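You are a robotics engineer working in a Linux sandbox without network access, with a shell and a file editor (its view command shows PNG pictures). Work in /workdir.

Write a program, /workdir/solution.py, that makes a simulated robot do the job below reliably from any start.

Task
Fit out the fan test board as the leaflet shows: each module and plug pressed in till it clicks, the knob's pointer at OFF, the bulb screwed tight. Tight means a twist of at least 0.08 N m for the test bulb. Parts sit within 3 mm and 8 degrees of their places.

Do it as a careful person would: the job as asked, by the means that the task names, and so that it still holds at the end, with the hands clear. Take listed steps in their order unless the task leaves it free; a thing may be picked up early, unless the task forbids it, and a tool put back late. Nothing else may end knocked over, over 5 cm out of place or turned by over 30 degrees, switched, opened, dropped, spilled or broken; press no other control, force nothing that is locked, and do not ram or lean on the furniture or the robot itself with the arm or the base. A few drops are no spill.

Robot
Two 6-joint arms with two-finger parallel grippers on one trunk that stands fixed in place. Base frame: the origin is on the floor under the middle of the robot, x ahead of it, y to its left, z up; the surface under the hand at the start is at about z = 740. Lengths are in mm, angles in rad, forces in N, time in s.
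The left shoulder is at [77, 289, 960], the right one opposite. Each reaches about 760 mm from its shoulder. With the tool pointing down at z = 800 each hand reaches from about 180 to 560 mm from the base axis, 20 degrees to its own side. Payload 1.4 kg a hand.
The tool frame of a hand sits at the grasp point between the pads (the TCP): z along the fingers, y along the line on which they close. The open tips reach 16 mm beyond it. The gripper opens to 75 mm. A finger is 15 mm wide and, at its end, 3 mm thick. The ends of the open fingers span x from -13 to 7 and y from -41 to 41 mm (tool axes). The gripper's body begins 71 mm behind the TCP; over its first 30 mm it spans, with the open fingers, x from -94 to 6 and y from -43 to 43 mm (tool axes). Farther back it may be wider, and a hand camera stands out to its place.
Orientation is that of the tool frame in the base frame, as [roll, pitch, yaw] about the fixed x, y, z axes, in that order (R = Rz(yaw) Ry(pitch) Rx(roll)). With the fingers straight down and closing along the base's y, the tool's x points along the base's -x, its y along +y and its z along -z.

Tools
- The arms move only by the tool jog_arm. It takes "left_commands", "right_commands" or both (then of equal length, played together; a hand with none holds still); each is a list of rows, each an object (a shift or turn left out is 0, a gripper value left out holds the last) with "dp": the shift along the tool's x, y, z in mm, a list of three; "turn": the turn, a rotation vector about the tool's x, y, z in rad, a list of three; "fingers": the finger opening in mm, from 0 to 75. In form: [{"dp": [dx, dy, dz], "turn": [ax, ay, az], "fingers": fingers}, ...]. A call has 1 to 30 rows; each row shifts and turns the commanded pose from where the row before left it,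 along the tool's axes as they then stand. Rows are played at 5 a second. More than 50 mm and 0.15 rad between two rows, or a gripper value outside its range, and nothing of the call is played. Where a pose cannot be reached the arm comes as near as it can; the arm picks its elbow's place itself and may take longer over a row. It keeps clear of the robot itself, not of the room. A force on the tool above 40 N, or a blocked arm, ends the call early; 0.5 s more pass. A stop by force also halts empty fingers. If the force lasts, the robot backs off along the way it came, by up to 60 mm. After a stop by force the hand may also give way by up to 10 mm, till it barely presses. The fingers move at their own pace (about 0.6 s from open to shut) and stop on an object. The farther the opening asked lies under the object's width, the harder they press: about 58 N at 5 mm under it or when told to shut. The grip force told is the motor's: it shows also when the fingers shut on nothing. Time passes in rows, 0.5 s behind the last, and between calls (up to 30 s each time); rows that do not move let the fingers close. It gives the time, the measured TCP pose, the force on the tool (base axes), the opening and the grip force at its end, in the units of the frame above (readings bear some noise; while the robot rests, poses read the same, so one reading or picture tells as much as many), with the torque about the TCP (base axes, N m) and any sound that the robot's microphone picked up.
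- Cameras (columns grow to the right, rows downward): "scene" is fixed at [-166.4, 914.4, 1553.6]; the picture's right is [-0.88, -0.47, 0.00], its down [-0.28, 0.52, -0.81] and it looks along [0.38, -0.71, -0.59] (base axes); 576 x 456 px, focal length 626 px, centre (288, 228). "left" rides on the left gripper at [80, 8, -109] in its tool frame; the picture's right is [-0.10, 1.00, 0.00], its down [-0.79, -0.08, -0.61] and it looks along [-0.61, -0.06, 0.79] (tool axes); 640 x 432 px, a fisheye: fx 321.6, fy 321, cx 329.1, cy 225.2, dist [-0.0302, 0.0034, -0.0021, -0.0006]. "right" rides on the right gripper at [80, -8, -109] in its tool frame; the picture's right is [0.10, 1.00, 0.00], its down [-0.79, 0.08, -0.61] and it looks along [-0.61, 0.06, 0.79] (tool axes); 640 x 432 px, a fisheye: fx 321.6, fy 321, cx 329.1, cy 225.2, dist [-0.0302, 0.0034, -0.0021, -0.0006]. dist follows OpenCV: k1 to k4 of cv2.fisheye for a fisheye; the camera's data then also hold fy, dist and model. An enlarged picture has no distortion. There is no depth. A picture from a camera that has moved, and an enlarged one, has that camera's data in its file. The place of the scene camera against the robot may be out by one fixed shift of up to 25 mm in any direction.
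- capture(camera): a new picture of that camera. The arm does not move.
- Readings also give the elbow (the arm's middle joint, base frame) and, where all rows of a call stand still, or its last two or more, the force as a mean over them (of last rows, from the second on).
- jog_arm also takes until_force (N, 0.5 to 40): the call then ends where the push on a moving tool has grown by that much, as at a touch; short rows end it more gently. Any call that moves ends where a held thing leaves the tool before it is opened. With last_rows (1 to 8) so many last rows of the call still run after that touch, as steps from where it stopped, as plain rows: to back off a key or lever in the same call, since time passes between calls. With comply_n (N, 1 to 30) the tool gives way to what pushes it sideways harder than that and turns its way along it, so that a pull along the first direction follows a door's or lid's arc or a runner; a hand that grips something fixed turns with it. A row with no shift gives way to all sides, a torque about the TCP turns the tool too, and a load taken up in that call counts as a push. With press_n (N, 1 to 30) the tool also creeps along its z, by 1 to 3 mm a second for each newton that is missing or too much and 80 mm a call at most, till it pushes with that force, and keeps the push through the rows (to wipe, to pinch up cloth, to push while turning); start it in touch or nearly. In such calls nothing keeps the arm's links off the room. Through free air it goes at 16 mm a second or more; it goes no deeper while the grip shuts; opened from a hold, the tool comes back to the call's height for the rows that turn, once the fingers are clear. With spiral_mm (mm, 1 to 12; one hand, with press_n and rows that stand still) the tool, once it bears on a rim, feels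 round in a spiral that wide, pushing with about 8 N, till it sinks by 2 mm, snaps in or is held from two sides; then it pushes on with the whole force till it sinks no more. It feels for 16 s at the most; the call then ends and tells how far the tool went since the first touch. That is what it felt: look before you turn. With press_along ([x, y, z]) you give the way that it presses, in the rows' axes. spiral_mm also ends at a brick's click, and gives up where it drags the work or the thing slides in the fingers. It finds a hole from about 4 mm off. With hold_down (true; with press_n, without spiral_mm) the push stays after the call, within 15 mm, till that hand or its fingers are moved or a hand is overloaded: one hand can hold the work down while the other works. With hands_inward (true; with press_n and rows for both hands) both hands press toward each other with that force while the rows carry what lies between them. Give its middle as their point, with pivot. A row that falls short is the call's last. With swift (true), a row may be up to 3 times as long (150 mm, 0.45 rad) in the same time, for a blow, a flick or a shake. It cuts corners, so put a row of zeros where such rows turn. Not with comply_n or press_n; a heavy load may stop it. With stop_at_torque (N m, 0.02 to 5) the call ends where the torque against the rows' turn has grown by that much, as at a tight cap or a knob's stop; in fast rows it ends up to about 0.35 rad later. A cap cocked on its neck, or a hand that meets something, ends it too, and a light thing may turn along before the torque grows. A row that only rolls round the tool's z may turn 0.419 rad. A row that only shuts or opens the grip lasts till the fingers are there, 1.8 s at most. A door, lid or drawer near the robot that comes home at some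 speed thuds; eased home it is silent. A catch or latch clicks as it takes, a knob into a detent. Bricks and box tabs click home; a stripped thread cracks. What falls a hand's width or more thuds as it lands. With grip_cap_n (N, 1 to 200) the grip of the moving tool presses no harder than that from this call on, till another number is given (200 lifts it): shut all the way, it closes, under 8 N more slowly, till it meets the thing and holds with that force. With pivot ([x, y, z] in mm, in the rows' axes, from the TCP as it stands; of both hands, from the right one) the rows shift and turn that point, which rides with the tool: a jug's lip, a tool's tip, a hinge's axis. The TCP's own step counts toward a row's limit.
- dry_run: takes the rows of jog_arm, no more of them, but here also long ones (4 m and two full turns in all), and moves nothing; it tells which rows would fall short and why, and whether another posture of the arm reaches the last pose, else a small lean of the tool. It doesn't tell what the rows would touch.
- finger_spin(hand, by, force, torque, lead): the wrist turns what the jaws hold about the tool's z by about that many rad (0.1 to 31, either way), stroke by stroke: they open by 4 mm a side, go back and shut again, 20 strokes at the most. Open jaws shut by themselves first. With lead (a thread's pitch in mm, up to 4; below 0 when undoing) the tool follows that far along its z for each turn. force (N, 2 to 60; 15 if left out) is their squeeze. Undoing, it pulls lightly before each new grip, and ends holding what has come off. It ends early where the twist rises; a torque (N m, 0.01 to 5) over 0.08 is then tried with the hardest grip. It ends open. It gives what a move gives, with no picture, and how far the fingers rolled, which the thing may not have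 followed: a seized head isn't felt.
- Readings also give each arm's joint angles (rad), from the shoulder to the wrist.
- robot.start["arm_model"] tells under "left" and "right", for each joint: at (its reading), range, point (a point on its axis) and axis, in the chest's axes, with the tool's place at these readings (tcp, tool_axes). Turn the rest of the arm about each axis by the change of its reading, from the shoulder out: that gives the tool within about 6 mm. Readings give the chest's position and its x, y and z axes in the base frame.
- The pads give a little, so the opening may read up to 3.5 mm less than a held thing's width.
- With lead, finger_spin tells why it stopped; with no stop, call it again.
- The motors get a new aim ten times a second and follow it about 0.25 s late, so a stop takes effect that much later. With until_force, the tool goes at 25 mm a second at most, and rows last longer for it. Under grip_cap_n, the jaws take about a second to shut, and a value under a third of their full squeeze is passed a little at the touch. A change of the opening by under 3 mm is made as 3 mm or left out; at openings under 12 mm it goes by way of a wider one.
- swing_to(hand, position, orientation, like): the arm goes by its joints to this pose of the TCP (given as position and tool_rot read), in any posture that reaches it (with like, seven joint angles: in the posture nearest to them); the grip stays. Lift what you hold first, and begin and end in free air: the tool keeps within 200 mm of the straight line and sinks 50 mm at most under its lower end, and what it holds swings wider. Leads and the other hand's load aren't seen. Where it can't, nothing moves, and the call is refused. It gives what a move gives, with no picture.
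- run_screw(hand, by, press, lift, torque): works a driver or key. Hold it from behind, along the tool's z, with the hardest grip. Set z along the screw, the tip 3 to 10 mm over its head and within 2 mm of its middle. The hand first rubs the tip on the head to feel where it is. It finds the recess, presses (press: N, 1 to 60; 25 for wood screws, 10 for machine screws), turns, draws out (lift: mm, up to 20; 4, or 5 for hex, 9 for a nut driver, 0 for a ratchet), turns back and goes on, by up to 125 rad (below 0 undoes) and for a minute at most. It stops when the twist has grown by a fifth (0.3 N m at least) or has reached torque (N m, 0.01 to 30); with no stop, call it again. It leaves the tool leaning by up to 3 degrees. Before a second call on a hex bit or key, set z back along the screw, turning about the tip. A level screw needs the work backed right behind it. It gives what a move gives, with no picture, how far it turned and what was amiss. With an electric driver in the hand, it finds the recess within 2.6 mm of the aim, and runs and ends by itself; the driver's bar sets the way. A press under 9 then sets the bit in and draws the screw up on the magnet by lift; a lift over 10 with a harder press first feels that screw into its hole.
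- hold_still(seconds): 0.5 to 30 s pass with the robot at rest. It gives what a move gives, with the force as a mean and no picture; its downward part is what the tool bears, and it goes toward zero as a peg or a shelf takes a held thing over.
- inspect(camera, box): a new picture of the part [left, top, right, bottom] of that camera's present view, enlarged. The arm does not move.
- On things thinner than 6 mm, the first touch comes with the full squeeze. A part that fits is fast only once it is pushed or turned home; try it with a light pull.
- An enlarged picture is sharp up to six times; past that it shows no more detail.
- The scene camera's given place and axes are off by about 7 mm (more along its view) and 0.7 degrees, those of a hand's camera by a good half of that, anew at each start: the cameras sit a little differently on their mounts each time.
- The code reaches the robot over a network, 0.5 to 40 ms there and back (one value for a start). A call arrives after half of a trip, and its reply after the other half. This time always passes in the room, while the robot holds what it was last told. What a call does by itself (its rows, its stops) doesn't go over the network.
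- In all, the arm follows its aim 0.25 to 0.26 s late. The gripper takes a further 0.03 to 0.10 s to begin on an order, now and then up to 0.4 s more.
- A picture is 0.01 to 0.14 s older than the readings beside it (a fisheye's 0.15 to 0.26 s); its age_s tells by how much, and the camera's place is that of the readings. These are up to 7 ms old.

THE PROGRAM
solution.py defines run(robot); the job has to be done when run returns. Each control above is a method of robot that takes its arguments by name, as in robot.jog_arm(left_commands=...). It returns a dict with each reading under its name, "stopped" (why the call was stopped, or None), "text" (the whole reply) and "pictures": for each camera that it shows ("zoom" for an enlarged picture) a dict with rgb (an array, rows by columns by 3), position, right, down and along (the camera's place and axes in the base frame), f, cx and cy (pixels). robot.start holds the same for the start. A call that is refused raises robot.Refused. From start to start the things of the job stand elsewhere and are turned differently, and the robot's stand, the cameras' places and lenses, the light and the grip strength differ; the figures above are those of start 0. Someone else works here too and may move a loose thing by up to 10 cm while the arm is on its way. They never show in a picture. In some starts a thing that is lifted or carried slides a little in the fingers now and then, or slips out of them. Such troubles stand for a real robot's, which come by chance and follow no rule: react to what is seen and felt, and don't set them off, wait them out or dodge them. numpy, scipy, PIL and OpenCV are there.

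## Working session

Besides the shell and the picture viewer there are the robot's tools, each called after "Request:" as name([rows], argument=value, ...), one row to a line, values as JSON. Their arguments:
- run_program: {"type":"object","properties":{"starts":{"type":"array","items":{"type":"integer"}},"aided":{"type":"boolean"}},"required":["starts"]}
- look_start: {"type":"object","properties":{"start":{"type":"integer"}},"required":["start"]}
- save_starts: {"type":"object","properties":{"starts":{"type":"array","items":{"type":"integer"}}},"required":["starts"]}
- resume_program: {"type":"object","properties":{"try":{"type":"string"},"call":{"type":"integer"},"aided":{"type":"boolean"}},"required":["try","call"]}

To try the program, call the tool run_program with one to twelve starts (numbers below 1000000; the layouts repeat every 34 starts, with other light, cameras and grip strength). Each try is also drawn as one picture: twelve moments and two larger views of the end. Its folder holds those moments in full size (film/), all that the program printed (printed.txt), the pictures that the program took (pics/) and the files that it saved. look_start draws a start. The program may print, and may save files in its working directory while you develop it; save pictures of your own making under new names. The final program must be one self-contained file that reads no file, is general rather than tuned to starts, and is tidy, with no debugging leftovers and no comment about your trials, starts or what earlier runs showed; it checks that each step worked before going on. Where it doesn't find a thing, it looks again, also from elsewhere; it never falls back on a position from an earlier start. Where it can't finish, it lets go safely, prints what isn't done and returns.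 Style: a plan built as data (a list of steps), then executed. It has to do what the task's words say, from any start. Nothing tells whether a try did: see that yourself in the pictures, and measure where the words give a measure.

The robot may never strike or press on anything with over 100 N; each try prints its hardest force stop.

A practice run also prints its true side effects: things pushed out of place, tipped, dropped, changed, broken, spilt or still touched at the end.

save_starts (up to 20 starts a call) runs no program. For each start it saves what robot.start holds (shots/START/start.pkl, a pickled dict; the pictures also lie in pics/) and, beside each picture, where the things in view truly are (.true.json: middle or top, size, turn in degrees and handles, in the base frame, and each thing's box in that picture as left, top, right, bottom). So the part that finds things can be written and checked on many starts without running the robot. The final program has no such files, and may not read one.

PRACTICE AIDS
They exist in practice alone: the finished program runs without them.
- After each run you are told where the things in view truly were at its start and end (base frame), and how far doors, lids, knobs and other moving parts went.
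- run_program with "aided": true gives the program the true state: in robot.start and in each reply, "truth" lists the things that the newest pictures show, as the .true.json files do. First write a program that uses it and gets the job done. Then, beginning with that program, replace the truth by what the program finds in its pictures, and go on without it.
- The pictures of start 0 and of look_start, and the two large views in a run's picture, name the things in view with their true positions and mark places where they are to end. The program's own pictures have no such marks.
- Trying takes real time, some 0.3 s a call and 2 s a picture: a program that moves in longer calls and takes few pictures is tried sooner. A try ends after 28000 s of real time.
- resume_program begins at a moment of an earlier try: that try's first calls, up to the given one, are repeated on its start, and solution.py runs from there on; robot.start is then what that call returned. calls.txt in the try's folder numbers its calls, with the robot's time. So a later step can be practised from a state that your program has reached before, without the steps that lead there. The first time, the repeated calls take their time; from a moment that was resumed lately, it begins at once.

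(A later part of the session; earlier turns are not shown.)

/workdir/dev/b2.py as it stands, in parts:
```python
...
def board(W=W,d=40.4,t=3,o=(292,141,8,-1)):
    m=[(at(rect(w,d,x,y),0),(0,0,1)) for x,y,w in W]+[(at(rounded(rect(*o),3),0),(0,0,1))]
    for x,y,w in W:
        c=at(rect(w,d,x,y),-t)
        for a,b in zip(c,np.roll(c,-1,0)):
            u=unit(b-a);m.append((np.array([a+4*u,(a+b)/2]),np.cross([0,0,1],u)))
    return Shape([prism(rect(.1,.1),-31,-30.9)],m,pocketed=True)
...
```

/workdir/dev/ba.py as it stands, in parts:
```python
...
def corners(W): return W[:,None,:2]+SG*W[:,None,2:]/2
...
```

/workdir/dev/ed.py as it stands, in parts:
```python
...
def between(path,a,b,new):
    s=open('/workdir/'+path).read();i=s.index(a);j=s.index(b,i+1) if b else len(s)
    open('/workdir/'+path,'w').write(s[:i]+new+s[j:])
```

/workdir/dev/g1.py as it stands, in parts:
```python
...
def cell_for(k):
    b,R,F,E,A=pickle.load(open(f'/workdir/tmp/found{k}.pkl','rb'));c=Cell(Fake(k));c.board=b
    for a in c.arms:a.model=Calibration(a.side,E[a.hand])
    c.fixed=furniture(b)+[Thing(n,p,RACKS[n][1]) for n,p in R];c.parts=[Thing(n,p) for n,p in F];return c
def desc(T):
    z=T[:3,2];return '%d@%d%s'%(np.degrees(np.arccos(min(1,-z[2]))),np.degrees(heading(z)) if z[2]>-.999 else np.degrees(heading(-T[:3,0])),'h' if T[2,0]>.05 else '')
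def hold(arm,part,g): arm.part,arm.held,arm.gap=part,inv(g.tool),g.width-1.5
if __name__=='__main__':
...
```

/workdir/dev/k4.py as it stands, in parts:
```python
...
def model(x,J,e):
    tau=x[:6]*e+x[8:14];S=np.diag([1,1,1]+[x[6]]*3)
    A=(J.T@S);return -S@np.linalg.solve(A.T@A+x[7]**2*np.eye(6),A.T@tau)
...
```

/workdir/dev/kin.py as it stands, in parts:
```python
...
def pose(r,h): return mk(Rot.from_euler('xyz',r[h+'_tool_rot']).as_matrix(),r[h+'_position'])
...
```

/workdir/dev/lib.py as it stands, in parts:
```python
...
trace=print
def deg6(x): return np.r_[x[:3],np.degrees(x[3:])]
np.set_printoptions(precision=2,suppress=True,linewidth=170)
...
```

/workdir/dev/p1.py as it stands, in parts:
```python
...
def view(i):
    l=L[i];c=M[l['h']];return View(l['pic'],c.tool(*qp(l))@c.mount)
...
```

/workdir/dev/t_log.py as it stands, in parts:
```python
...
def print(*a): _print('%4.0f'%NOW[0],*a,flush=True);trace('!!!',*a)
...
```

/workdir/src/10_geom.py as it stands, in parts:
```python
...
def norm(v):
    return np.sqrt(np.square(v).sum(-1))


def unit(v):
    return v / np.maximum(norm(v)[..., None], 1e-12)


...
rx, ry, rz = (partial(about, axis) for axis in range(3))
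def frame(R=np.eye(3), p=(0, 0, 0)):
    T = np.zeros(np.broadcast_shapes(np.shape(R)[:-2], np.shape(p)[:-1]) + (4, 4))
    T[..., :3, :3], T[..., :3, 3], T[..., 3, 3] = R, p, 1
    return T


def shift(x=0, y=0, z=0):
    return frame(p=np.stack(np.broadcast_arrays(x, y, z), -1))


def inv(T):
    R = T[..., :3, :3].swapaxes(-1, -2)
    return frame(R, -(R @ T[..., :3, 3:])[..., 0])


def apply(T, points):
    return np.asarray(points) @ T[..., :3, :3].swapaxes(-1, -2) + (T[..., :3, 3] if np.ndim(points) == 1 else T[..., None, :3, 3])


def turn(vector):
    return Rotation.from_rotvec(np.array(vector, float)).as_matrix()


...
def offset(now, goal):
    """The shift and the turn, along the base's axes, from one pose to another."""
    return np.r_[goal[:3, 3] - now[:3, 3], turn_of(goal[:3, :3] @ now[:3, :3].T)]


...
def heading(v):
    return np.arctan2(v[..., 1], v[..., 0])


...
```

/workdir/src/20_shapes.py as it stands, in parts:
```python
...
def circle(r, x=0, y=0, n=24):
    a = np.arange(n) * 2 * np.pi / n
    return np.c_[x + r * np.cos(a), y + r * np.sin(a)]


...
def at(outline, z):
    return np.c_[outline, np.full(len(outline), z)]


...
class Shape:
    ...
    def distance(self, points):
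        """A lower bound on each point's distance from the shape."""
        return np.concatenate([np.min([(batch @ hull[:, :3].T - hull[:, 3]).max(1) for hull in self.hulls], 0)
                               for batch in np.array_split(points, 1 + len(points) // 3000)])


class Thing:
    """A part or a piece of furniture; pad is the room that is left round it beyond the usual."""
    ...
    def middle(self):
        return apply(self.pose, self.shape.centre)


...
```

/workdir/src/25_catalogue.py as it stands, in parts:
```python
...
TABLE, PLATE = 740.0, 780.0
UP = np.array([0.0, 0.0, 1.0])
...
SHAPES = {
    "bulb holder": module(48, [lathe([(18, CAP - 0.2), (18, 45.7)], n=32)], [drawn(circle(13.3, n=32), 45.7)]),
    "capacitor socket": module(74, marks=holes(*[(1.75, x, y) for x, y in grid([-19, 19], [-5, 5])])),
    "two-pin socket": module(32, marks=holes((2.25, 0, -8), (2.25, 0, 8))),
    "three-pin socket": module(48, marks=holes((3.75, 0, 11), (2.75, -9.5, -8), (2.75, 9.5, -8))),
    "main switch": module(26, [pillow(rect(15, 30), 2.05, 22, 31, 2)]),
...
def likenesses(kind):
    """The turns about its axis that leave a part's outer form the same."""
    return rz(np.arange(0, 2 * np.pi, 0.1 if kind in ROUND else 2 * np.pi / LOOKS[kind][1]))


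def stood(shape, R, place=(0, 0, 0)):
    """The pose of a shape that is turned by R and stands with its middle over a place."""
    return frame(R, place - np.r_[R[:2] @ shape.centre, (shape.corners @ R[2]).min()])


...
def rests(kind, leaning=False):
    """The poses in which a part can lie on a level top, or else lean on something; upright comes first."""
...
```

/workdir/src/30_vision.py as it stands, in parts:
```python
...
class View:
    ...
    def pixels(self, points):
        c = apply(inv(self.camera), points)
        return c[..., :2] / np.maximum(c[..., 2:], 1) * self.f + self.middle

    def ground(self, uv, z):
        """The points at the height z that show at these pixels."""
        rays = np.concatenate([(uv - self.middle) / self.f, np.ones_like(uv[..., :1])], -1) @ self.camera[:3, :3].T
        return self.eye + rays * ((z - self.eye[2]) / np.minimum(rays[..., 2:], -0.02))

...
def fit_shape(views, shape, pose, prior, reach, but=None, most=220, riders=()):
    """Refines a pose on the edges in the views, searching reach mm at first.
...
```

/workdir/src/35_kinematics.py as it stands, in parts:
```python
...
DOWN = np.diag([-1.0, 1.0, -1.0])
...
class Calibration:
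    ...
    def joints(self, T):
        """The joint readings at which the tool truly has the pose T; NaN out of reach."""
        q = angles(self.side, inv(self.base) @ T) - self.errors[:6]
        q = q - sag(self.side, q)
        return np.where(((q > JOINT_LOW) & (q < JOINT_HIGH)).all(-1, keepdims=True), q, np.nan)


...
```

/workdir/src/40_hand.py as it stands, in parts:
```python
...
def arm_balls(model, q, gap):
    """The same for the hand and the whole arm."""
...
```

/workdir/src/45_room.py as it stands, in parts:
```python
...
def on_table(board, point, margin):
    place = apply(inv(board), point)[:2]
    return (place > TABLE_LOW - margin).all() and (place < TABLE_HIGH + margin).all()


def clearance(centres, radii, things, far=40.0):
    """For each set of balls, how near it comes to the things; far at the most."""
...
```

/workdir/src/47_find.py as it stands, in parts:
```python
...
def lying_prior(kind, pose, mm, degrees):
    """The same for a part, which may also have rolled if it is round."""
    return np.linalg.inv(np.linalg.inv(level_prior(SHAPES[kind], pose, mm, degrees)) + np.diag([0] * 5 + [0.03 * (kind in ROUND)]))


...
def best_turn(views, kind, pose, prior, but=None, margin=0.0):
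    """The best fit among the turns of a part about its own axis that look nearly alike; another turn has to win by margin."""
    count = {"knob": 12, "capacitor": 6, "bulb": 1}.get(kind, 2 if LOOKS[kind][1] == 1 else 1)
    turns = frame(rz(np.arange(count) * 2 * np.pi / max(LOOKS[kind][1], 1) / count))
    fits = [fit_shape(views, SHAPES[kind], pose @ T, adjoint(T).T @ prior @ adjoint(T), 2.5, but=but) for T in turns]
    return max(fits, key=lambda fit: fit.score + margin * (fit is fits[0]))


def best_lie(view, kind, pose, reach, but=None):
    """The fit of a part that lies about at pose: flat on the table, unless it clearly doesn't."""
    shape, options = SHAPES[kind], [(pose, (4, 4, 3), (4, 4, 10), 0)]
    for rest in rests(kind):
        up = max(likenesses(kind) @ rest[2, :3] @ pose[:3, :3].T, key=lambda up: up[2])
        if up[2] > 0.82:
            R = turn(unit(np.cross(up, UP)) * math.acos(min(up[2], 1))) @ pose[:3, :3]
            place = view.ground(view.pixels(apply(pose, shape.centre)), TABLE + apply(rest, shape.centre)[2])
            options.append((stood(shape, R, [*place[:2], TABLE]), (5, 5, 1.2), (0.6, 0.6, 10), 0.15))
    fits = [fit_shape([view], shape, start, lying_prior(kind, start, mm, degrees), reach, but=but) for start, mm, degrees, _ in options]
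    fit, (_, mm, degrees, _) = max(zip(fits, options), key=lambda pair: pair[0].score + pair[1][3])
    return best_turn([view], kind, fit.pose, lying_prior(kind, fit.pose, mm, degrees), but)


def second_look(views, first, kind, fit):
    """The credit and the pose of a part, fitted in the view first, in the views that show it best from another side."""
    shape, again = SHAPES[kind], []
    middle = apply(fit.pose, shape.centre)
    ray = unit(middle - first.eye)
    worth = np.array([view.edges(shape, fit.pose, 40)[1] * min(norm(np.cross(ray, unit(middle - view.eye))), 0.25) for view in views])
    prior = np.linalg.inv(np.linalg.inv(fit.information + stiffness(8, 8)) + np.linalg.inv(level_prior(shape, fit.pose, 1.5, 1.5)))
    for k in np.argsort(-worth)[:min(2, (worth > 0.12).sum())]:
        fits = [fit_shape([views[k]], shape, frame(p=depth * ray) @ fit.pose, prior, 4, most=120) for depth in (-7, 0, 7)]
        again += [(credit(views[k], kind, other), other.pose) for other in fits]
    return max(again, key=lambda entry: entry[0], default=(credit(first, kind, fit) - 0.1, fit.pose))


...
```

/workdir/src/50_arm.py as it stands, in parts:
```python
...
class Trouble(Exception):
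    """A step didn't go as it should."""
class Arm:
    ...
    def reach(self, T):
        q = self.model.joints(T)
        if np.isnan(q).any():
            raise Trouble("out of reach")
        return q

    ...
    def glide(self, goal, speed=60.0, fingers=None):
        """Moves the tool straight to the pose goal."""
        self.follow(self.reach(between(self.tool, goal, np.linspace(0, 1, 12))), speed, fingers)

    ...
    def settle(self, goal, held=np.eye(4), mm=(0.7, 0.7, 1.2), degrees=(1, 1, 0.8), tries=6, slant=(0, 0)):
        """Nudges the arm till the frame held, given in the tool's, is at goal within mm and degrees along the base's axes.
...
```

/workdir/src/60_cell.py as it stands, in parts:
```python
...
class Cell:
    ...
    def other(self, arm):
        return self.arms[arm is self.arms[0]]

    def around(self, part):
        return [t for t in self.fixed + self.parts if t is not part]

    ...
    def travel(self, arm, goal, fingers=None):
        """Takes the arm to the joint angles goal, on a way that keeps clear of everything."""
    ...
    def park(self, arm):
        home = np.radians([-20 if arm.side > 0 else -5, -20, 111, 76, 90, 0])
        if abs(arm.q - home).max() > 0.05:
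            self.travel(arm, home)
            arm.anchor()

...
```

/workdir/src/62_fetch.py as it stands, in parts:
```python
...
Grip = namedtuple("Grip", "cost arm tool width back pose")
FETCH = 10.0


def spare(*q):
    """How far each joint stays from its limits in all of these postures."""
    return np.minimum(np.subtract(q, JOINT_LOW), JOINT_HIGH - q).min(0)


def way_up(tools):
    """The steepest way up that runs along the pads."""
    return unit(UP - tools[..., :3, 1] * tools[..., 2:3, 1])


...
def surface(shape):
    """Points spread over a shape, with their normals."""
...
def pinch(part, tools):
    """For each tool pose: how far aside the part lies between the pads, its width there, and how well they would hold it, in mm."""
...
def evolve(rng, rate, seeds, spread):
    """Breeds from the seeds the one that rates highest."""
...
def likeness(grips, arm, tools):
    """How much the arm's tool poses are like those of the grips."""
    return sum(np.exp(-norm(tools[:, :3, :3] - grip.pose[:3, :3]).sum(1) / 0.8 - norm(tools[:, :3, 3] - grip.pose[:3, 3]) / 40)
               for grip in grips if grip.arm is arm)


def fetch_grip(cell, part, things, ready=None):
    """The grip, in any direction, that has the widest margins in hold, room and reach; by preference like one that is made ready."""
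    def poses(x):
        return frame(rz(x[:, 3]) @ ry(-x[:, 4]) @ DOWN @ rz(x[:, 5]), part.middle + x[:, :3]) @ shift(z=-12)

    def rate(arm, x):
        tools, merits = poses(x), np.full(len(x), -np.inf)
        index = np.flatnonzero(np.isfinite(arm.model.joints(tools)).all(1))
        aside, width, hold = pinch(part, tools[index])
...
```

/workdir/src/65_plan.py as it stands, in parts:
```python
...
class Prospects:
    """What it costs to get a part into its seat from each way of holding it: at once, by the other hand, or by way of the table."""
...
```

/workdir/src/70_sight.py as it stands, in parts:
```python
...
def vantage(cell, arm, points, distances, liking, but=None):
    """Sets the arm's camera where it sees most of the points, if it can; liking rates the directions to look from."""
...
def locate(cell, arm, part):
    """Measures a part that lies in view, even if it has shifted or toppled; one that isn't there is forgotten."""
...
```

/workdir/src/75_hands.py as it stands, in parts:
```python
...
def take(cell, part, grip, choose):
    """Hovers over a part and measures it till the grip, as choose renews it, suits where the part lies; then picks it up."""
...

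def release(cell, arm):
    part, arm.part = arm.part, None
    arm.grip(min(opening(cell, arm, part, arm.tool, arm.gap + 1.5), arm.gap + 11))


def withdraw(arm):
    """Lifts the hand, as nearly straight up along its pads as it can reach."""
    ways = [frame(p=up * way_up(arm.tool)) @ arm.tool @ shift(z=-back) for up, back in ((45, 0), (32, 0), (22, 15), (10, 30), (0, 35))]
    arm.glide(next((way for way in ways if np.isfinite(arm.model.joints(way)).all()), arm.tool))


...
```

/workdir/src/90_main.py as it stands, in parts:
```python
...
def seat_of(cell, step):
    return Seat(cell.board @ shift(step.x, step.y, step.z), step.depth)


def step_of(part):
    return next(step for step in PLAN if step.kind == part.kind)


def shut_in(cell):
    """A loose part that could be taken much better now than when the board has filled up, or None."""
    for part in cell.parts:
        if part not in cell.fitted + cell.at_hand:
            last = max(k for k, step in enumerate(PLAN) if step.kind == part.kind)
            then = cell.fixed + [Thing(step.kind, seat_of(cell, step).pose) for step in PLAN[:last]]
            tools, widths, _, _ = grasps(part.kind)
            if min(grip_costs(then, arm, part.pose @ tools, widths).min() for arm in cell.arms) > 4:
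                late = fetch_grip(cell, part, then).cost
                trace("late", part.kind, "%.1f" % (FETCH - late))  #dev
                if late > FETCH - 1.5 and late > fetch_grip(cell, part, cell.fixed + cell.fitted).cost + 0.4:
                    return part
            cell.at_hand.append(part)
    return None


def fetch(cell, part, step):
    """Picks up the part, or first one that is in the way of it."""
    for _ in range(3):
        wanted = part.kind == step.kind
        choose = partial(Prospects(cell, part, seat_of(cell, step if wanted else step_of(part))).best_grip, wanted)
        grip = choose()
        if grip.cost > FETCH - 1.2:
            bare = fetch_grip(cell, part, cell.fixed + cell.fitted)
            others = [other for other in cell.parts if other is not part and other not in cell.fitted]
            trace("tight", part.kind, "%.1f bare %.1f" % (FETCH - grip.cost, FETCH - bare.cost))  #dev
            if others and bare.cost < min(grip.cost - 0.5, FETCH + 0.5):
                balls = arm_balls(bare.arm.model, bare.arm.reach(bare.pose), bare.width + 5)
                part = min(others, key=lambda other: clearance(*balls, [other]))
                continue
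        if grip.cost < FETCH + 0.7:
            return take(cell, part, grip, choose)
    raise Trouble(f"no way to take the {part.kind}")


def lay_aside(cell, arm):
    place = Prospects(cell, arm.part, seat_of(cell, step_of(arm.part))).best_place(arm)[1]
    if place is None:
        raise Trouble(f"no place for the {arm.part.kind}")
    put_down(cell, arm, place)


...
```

View /workdir/tmp/m.png

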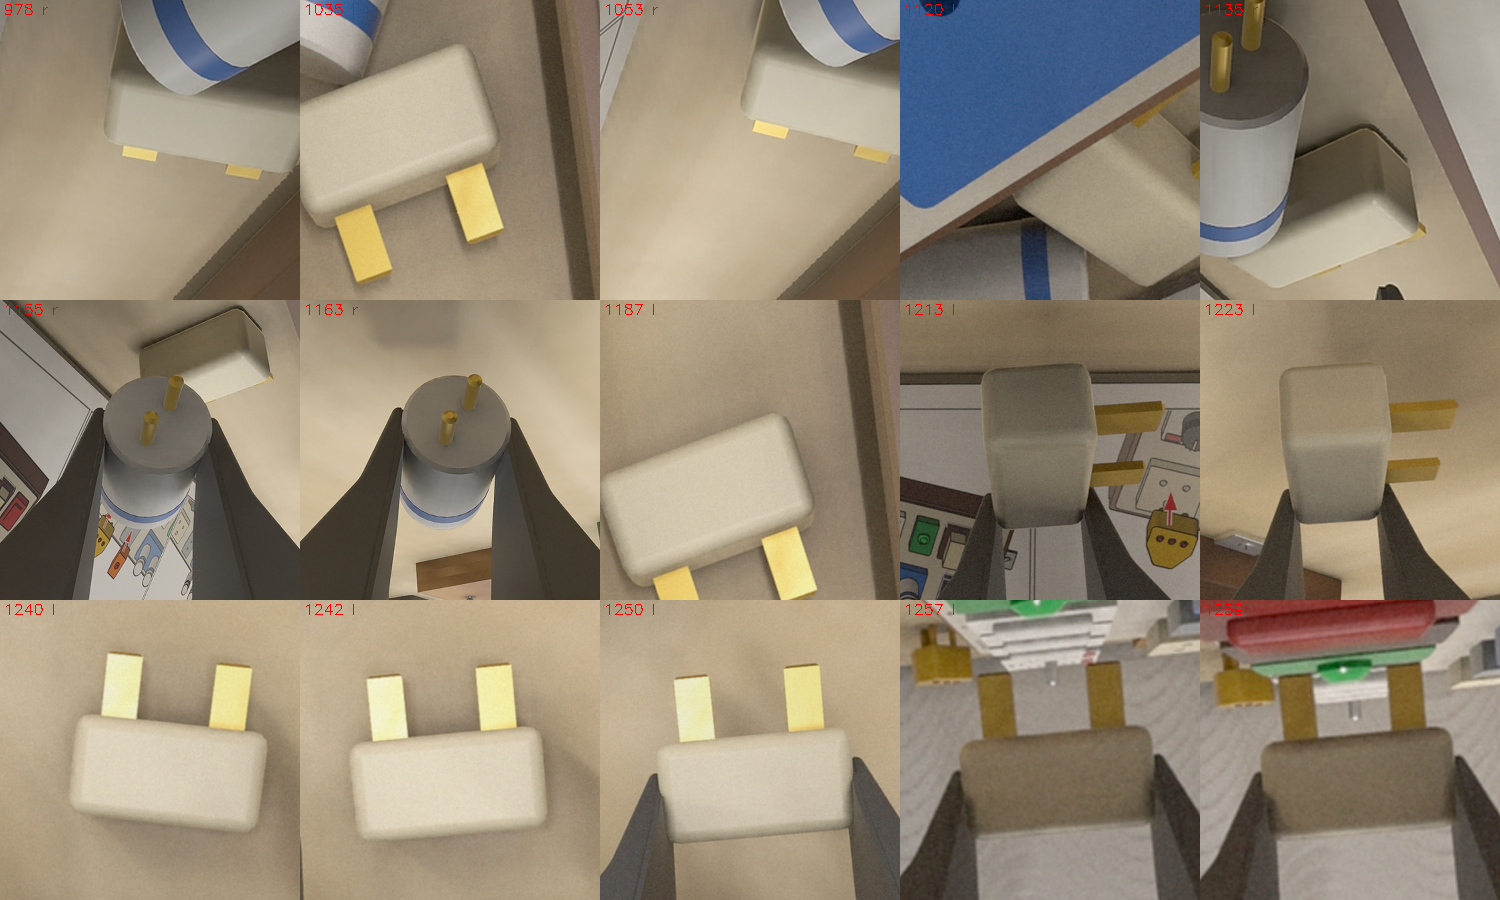

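```bash
cd /workdir && cat > dev/_e.py <<'EOF'
from dev.ed import *
between('src/47_find.py','def best_lie(','def second_look','''def best_lie(view, kind, pose, reach, but=None):
    """The fit of a part that lies about at pose: flat on the table, unless it clearly doesn't, and never sunk into it."""
    def merit(fit, bonus):
        return fit.score + bonus - 0.06 * max(TABLE - 3 - apply(fit.pose, shape.corners)[:, 2].min(), 0)

    shape, options = SHAPES[kind], [(pose, (4, 4, 3), (4, 4, 10), 0)]
    for rest in rests(kind):
        up = max(likenesses(kind) @ rest[2, :3] @ pose[:3, :3].T, key=lambda up: up[2])
        if up[2] > 0.82:
            R = turn(unit(np.cross(up, UP)) * math.acos(min(up[2], 1))) @ pose[:3, :3]
            place = view.ground(view.pixels(apply(pose, shape.centre)), TABLE + apply(rest, shape.centre)[2])
            flat = stood(shape, R, [*place[:2], TABLE])
            options += [(flat, (5, 5, 1.2), (0.6, 0.6, 10), 0.15), (flat, (5, 5, 0.1), (0.3, 0.3, 10), 0.11)]
    fits = [fit_shape([view], shape, start, lying_prior(kind, start, mm, degrees), reach, but=but) for start, mm, degrees, _ in options]
    fit, (_, mm, degrees, _) = max(zip(fits, options), key=lambda pair: merit(pair[0], pair[1][3]))
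    return best_turn([view], kind, fit.pose, lying_prior(kind, fit.pose, mm, degrees), but)


''')
between('src/62_fetch.py','def fetch_grip(',None,'''def slanted(x, tips, depth):
    """Tool poses with a point of the fingers, so deep beyond the TCP, at the tips; x holds the yaw, the lean and the spin."""
    return frame(rz(x[:, 0]) @ ry(-x[:, 1]) @ DOWN @ rz(x[:, 2]), tips) @ shift(z=-depth)


def slants(cell, arm, part, count):
    """Yaws, leans and spins, drawn by lot, in which the arm might reach for the part."""
    return np.c_[cell.rng.normal(heading(part.middle - [60, 300 * arm.side, 0]), 0.8, count), cell.rng.uniform(0, 1.25, count), cell.rng.normal(0, 1, count)]


def tightest(margins):
    """A smooth least of each row of margins."""
    return -np.log(np.exp(-1.5 * np.clip(margins, -99, None)).sum(1)) / 1.5


def fetch_grip(cell, part, things, ready=None):
    """The grip, in any direction, that has the widest margins in hold, room and reach; by preference like one that is made ready."""
    def poses(x):
        return slanted(x[:, 3:], part.middle + x[:, :3], 12)

    def rate(arm, x):
        tools, merits = poses(x), np.full(len(x), -np.inf)
        index = np.flatnonzero(np.isfinite(arm.model.joints(tools)).all(1))
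        aside, width, hold = pinch(part, tools[index])
        tools = tools[index] @ shift(y=aside.clip(-40, 40))
        q, above = arm.model.joints(np.array([tools, frame(p=45 * way_up(tools)) @ tools]))
        good = (spare(q, above).min(1) > 0) & (hold > -8)
        if good.any():
            centres, radii = arm_balls(arm.model, q[good], width[good] + 5)
            fingers = clearance(centres[:, radii == 0], 0, things, 8)
            body = clearance(centres[:, radii > 0], radii[radii > 0], things + [part], 12)
            margins = np.c_[hold[good] - 2, fingers, 0.6 * (body - 1), 60 * spare(q, above)[good].min(1), (72 - width[good]) / 2]
            merits[index[good]] = (tightest(margins) - 0.4 * tools[good, 2, 1] ** 2 - 0.8 * likeness(cell.shunned, arm, tools[good])
                                   + 0.5 * (likeness([ready] * bool(ready), arm, tools[good]) - bool(ready)))
        return merits

    grips = []
    for arm in cell.arms:
        seeds = np.c_[apply(part.pose, cell.rng.choice(surface(part.shape)[0], 9000)) - part.middle, slants(cell, arm, part, 9000)]
        if ready:
            yaw, lean, spin = Rotation.from_matrix(ready.pose[:3, :3] @ DOWN @ rx(1e-4)).as_euler("ZYZ")
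            seeds[:1000] = cell.rng.normal([*(apply(ready.pose, [0, 0, 12]) - part.middle), yaw + np.pi, lean, np.pi - spin], [2] * 3 + [0.03] * 3, (1000, 6))
        x, merit = evolve(cell.rng, partial(rate, arm), seeds, np.array([4, 4, 3, 0.15, 0.1, 0.15]))
        aside, width, _ = pinch(part, poses(x[None]))
        tool = poses(x[None])[0] @ shift(y=aside[0])
        grips.append(Grip(FETCH - merit - 0.5 * bool(ready), arm, inv(part.pose) @ tool, width[0], way_up(tool), tool))
    return min(grips, key=lambda grip: grip.cost)


def push_along(cell, arm, part, way):
    """The best push of a part by the shift way, with the arm's shut fingers."""
    def poses(x):
        return slanted(x[:, 3:], part.middle + x[:, :3] @ axes, 16)

    def strokes(x):
        return way + np.outer(rear - x[:, 0], axes[0])

    def rate(x):
        tools, merits = poses(x), np.full(len(x), -np.inf)
        ends = frame(p=strokes(x)) @ tools
        q = arm.model.joints(np.array([shift(z=45) @ tools, shift(z=15) @ tools, tools, frame(p=strokes(x) / 2) @ tools, ends]))
        good = spare(*q).min(1) > 0
        if good.any():
            centres, radii = arm_balls(arm.model, q[:, good], np.zeros((5, good.sum())))
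            room, behind = clearance(centres[2:], radii, cell.around(part), 8).min(0), clearance(centres[:3], radii, [part], 8).min(0)
            met = apply(inv(part.pose), part.middle + np.c_[np.zeros(good.sum()), x[good, 1:3]] @ axes)
            margins = np.c_[room - 1, behind - 2, -part.shape.distance(met), 60 * spare(*q)[good].min(1)]
            merits[good] = tightest(margins) - 0.1 * abs(x[good, 1]) + 0.03 * x[good, 0]
        return merits

    axes = np.array([unit(way), np.cross(UP, unit(way)), UP])
    rear = ((apply(part.pose, part.shape.corners) - part.middle) @ axes[0]).min()
    seeds = np.c_[cell.rng.uniform([rear - 25, -8, -8], [rear, 8, 15], (3000, 3)), slants(cell, arm, part, 3000)]
    x, merit = evolve(cell.rng, rate, seeds, np.array([4, 3, 3, 0.15, 0.1, 0.15]))
    return Push(merit - 0.03 * rear, arm, poses(x[None])[0], strokes(x[None])[0], way)


def best_push(cell, part):
    """The push that leaves a part where it is easiest to take, or None."""
    options, things = [], [t for t in cell.around(part) if t.kind != "table"]
    for way in unit(at(circle(1, n=12), 0)) @ cell.board[:3, :3].T:
        room = clearance(apply(frame(p=np.outer(np.arange(0, 61, 5), way)) @ part.pose, part.shape.corners), 0, things, 6)
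        length = 5 * (np.r_[room > min(room[0] - 1, 5), False].argmin() - 1)
        if length >= 20 and on_table(cell.board, part.middle + length * way, -30):
            push = max((push_along(cell, arm, part, length * way) for arm in cell.arms), key=lambda push: push.merit)
            trace("push", way.round(1), length, push.arm.hand, "%.1f" % push.merit, desc(push.start))  #dev
            if push.merit > 0:
                cost = fetch_grip(cell, Thing(part.kind, frame(p=push.way) @ part.pose), cell.around(part)).cost
                trace("   then %.1f" % (FETCH - cost))  #dev
                options.append((cost - 0.5 * min(push.merit, 2), push))
    return min(options, key=lambda option: option[0], default=(0, None))[1]


''')
sub('src/62_fetch.py','FETCH = 10.0\n','''# How well it can be made, the tool's first pose and its stroke, and the shift of the part.
Push = namedtuple("Push", "merit arm start stroke way")
FETCH = 10.0
''')
sub('src/75_hands.py','def release(cell, arm):','''def shove(cell, part):
    """Pushes a part that no grip can take to where it is easier to get at."""
    arm = cell.arms[int(part.middle[1] < 0)]
    cell.park(cell.other(arm))
    if vantage(cell, arm, apply(part.pose, part.shape.corners[::5]), [220, 300], lambda rays: rays[:, 2], part):
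        locate(cell, arm, part)
    push = best_push(cell, part)
    if push is None:
        raise Trouble(f"no way to take the {part.kind}")
    arm = push.arm
    cell.park(cell.other(arm))
    cell.travel(arm, arm.reach(shift(z=45) @ push.start), 0)
    for height in (15, 0):
        arm.glide(shift(z=height) @ push.start, 35)
        arm.settle(shift(z=height) @ push.start, mm=(1.5, 1.5, 2), degrees=(2, 2, 2), tries=3)
    trace("push from", deg6(offset(push.start, arm.tool)))  #dev
    for share in (0.33, 0.67, 1):
        arm.glide(frame(p=share * push.stroke) @ push.start, 25)
        trace("push", deg6(offset(frame(p=share * push.stroke) @ push.start, arm.tool)))  #dev
    part.pose = frame(p=push.way) @ part.pose
    arm.glide(shift(z=4) @ frame(p=-6 * unit(push.way)) @ arm.tool, 25)
    withdraw(arm)


def release(cell, arm):''')
between('src/90_main.py','def fetch(cell','def lay_aside','''def fetch(cell, part, step):
    """Picks up the part, or first one that is in the way of it; or pushes it out of a corner."""
    for turns_left in (2, 1, 0):
        wanted = part.kind == step.kind
        choose = partial(Prospects(cell, part, seat_of(cell, step if wanted else step_of(part))).best_grip, wanted)
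        grip = choose()
        others = [other for other in cell.parts if other is not part and other not in cell.fitted]
        if grip.cost < FETCH - 1.2 or not (others and turns_left):
            break
        bare = fetch_grip(cell, part, cell.fixed + cell.fitted)
        trace("tight", part.kind, "%.1f bare %.1f" % (FETCH - grip.cost, FETCH - bare.cost))  #dev
        if bare.cost > min(grip.cost - 0.5, FETCH + 0.5):
            break
        balls = arm_balls(bare.arm.model, bare.arm.reach(bare.pose), bare.width + 5)
        part = min(others, key=lambda other: clearance(*balls, [other]))
    if grip.cost < FETCH + 0.3:
        take(cell, part, grip, choose)
    else:
        shove(cell, part)


''')
sub('src/90_main.py','late > fetch_grip(cell, part, cell.fixed + cell.fitted).cost + 0.4','late > min(fetch_grip(cell, part, cell.fixed + cell.fitted).cost, FETCH) + 0.4')
sub('dev/lib.py','def deg6(x)','''def desc(T):
    z=T[:3,2];return '%d@%d%s'%(np.degrees(np.arccos(min(1,-z[2]))),np.degrees(heading(z)) if z[2]>-.999 else np.degrees(heading(-T[:3,0])),'h' if T[2,0]>.05 else '')
def deg6(x)''')
EOF
python3 -m dev._e; cat > dev/g5.py <<'EOF'
from dev.g1 import *
c=cell_for(int(sys.argv[1]));p=min(c.parts,key=lambda p:norm(p.middle[:2]-[float(a) for a in sys.argv[2:4]]));print(p.kind,p.middle)
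for n in range(4):
    t=time.time();g=fetch_grip(c,p,c.around(p));print('merit %.1f'%(FETCH-g.cost),p.middle.round())
    if g.cost<FETCH-1:break
    push=best_push(c,p);print(push.way,push.stroke,apply(push.start,[0,0,16]),np.degrees(push.arm.reach(push.start)).round(),'%.0fs'%(time.time()-t));p.pose=frame(p=push.way)@p.pose
EOF
python3 -m dev.g5 7 681 -14 & python3 -m dev.d10 030_start17 030_start15 030_start4 > tmp/d10.txt; wait; cat tmp/d10.txt
```

```text
capacitor [681.35  -5.12 752.63]
merit -2.2 [681.  -5. 753.]
push [ 0. -1.  0.] 60 left 1.4 47@-48
   then 0.6
push [ 0.5 -0.9  0. ] 50 right -1.0 39@22
push [ 0.9 -0.5  0. ] 30 right -0.8 37@5
push [1. 0. 0.] 25 right -1.2 42@1
push [0.9 0.5 0. ] 30 left -1.1 47@-13
push [0.5 0.9 0. ] 50 right -0.4 48@53
push [-0.  1.  0.] 60 right 2.2 46@52
   then 1.6
push [-0.5  0.9  0. ] 25 right 2.5 45@51
   then -0.3
push [-0.5 -0.9  0. ] 25 left 2.3 45@-47
   then -0.8
[-1.01 59.99  0.  ] [-1.1  65.19  0.  ] [681.9  -37.02 761.7 ] [ 19.  71.  53.  15.  66. -80.] 119s
merit 1.5 [680.  55. 753.]
bulb holder 178 locate 0.12 sh ->   again 0.12: 0.00 0.00 |   again 0.12: 0.00 0.00 | locate 0.12 shown 1.00 [-0.29  0.52  0.76  0.05  0.07  3.24] | GONE tilt 0 0.2s
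fuse carrier 978 locate 0.79 sh ->   again 0.44: 0.41 0.74 | locate 0.73 shown 0.39 [ -3.21 -16.27  -1.4   -7.84   2.97   3.59] tilt 83 0.2s
fuse carrier 1035 locate 0.82 s ->   again 0.21: 0.52 0.82 | locate 0.82 shown 1.00 [10.06  5.83 11.3   0.84 -3.15 -2.85] tilt 89 0.1s
fuse carrier 1053 locate 0.72 s ->   again 0.17: 0.35 0.58 |   again 0.17: 0.42 0.72 | locate 0.72 shown 0.44 [ -7.02 -16.53  -7.94  -8.18   1.15  -0.66] tilt 82 0.7s
fuse carrier 1188 locate 0.79 s ->   again 0.21: 0.59 0.78 | locate 0.79 shown 1.00 [ 7.26 16.23  7.19  8.24 -1.1   0.6 ] tilt 89 0.2s
knob 1292 locate 0.51 s ->   again 0.51: 0.46 0.51 |   again 0.51: 0.48 0.54 | locate 0.51 shown 1.00 [ 1.34 -0.1   1.69  0.24 -0.47 -2.75] tilt 0 0.5s
030_start17 28 [0.66 0.82 0.89]
three-pin socket 437 locate 0.06 sh ->   again 0.06: 0.00 0.00 |   again 0.06: 0.00 0.00 | locate 0.06 shown 1.00 [   1.35   -0.55    0.06   -0.03    0.07 -177.76] | GONE tilt 0 0.2s
knob 1326 locate 0.59 s ->   again 0.59: 0.44 0.62 |   again 0.59: 0.44 0.62 | locate 0.59 shown 1.00 [0.15 0.6  0.74 0.57 0.46 0.73] tilt 0 0.4s
030_start15 31 [0.65 0.83 0.91]
capacitor 1268 locate 0.11 s ->   again 0.11: 0.00 0.00 |   again 0.11: 0.00 0.00 | locate 0.11 shown 1.00 [-2.25 -2.83 -0.27 -1.72  0.86 38.57] | GONE tilt 1 0.2s
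capacitor 1279 locate 0.68 s -> locate 0.68 shown 0.98 [-0.11  0.14 -0.75  0.81 -0.28  0.37] tilt 45 0.1s
capacitor 1348 locate 0.04 s ->   again 0.04: 0.35 0.35 |   again 0.04: 0.55 0.56 | locate 0.04 shown 1.00 [  0.92  -1.3   -0.98  -0.64   1.69 114.36] | GONE tilt 1 0.4s
030_start4 23 [0.62 0.84 0.91]
```

```bash
cd /workdir && ls && wc -l src/*.py && cat build.sh && cat dev/t_log.py dev/t_go.py
```

```text
__pycache__
build.sh
dev
kin0.py
mont.py
pics
runs
shots
snap
snap.sh
solution.py
src
start0
t.sh
tab.py
tmp
    15 src/00_head.py
    13 src/05_plan.py
    94 src/10_geom.py
   130 src/20_shapes.py
   114 src/25_catalogue.py
   125 src/30_vision.py
   115 src/35_kinematics.py
    64 src/40_hand.py
    54 src/45_room.py
   241 src/47_find.py
   223 src/50_arm.py
    43 src/55_grasp.py
    87 src/60_cell.py
   163 src/62_fetch.py
   183 src/65_plan.py
   139 src/70_sight.py
   174 src/75_hands.py
   167 src/77_fit.py
   116 src/80_start.py
   150 src/90_main.py
  2410 total
#!/bin/sh
cd /workdir; cat src/[0-9]*.py "$@" > solution.py; python3 -m py_compile solution.py


import pickle,time,os
np.set_printoptions(precision=1,suppress=True,linewidth=170)
LOG={'shots':[],'calls':[],'notes':[]}
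def show6(T): return np.r_[T[:3,3],np.degrees(turn_of(T[:3,:3]))]
def deg6(x): return np.r_[x[:3],np.degrees(x[3:])]
_shoot=Arm.shoot;_note=Arm.note;TAG=[''];NOW=[0];_print=print;TRACE=open('trace.txt','w')
def trace(*a): _print('%4.0f'%NOW[0],*a,file=TRACE,flush=True)
def print(*a): _print('%4.0f'%NOW[0],*a,flush=True);trace('!!!',*a)
def desc(T):
    z=T[:3,2];return '%d@%d%s'%(np.degrees(np.arccos(min(1,-z[2]))),np.degrees(heading(z)) if z[2]>-.999 else np.degrees(heading(-T[:3,0])),'h' if T[2,0]>.05 else '')
def shoot(arm,pts):
    v=_shoot(arm,pts);LOG['shots'].append(dict(hand=arm.hand,q=arm.q,gap=arm.gap,tag=TAG[0],f=v.f,cx=v.middle[0]+.5,cy=v.middle[1]+.5,time=NOW[0],call=len(LOG['calls']),camera=v.camera,white=arm.white,
        parts=[(t.kind,t.pose) for t in CELL[0].parts] if CELL else [],part=CELL[0].parts.index(arm.part) if arm.part else None));v.shot=LOG['shots'][-1];return v
_move=View.move
def move(v,m): _move(v,m);v.shot['camera']=v.camera
View.move=move
CELL=[];_init=Cell.__init__
def init(c,robot): _init(c,robot);CELL[:]=[c]
Cell.__init__=init
def note(arm,reply,idle=False):
    _note(arm,reply,idle);NOW[0]=reply['time_s']
    if reply.get('heard') and reply['heard']!='snap': trace('HEARD',reply['heard'])
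    LOG['calls'].append(dict(hand=arm.hand,tag=TAG[0],cmd=arm.command,q=arm.q,reply={k:v for k,v in reply.items() if k not in('pictures','truth','text')}))
Arm.shoot=shoot;Arm.note=note
START=os.getcwd().split('start')[-1];_set_up=set_up;USE_CACHE=False
def set_up(c):
    f='/workdir/tmp/found%s.pkl'%START
    if USE_CACHE and os.path.exists(f):
        b,R,F,E,W=pickle.load(open(f,'rb'));c.board=b
        for a in c.arms:
            a.model=Calibration(a.side,E[a.hand]);a.anchor()
            if isinstance(W,dict): a.white=W[a.hand]
        c.fixed=furniture(b)+[Thing(n,p,RACKS[n][1]) for n,p in R];c.parts=[Thing(n,p) for n,p in F]
    else:
        _set_up(c)
        pickle.dump((c.board,[(t.kind,t.pose) for t in c.fixed if t.kind in RACKS],[(t.kind,t.pose) for t in c.parts],{a.hand:a.model.errors for a in c.arms},{a.hand:a.white for a in c.arms}),open('found.pkl','wb'))
    LOG['errors']={a.hand:a.model.errors for a in c.arms};LOG['board']=c.board;LOG['racks']=[(t.kind,t.pose) for t in c.fixed if t.kind in RACKS]
_run=run
def run(robot):
    try: _run(robot)
    finally:
        import resource;c=CELL[0];LOG['errors']={a.hand:a.model.errors for a in c.arms};LOG['board']=c.board
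        pickle.dump(LOG,open('log.pkl','wb'));print('cpu %.0f rss %d clicks %d'%(time.process_time(),resource.getrusage(0).ru_maxrss/1000,c.clicks))
_perform=perform
def perform(cell,step):
    try: _perform(cell,step)
    except Exception as e:
        import traceback
        print('FAILED',step.kind,repr(e) if isinstance(e,Trouble) else traceback.format_exc())
        for arm in cell.arms:
            if arm.part:
                try: lay_aside(cell,arm)
                except Trouble: raise e
```

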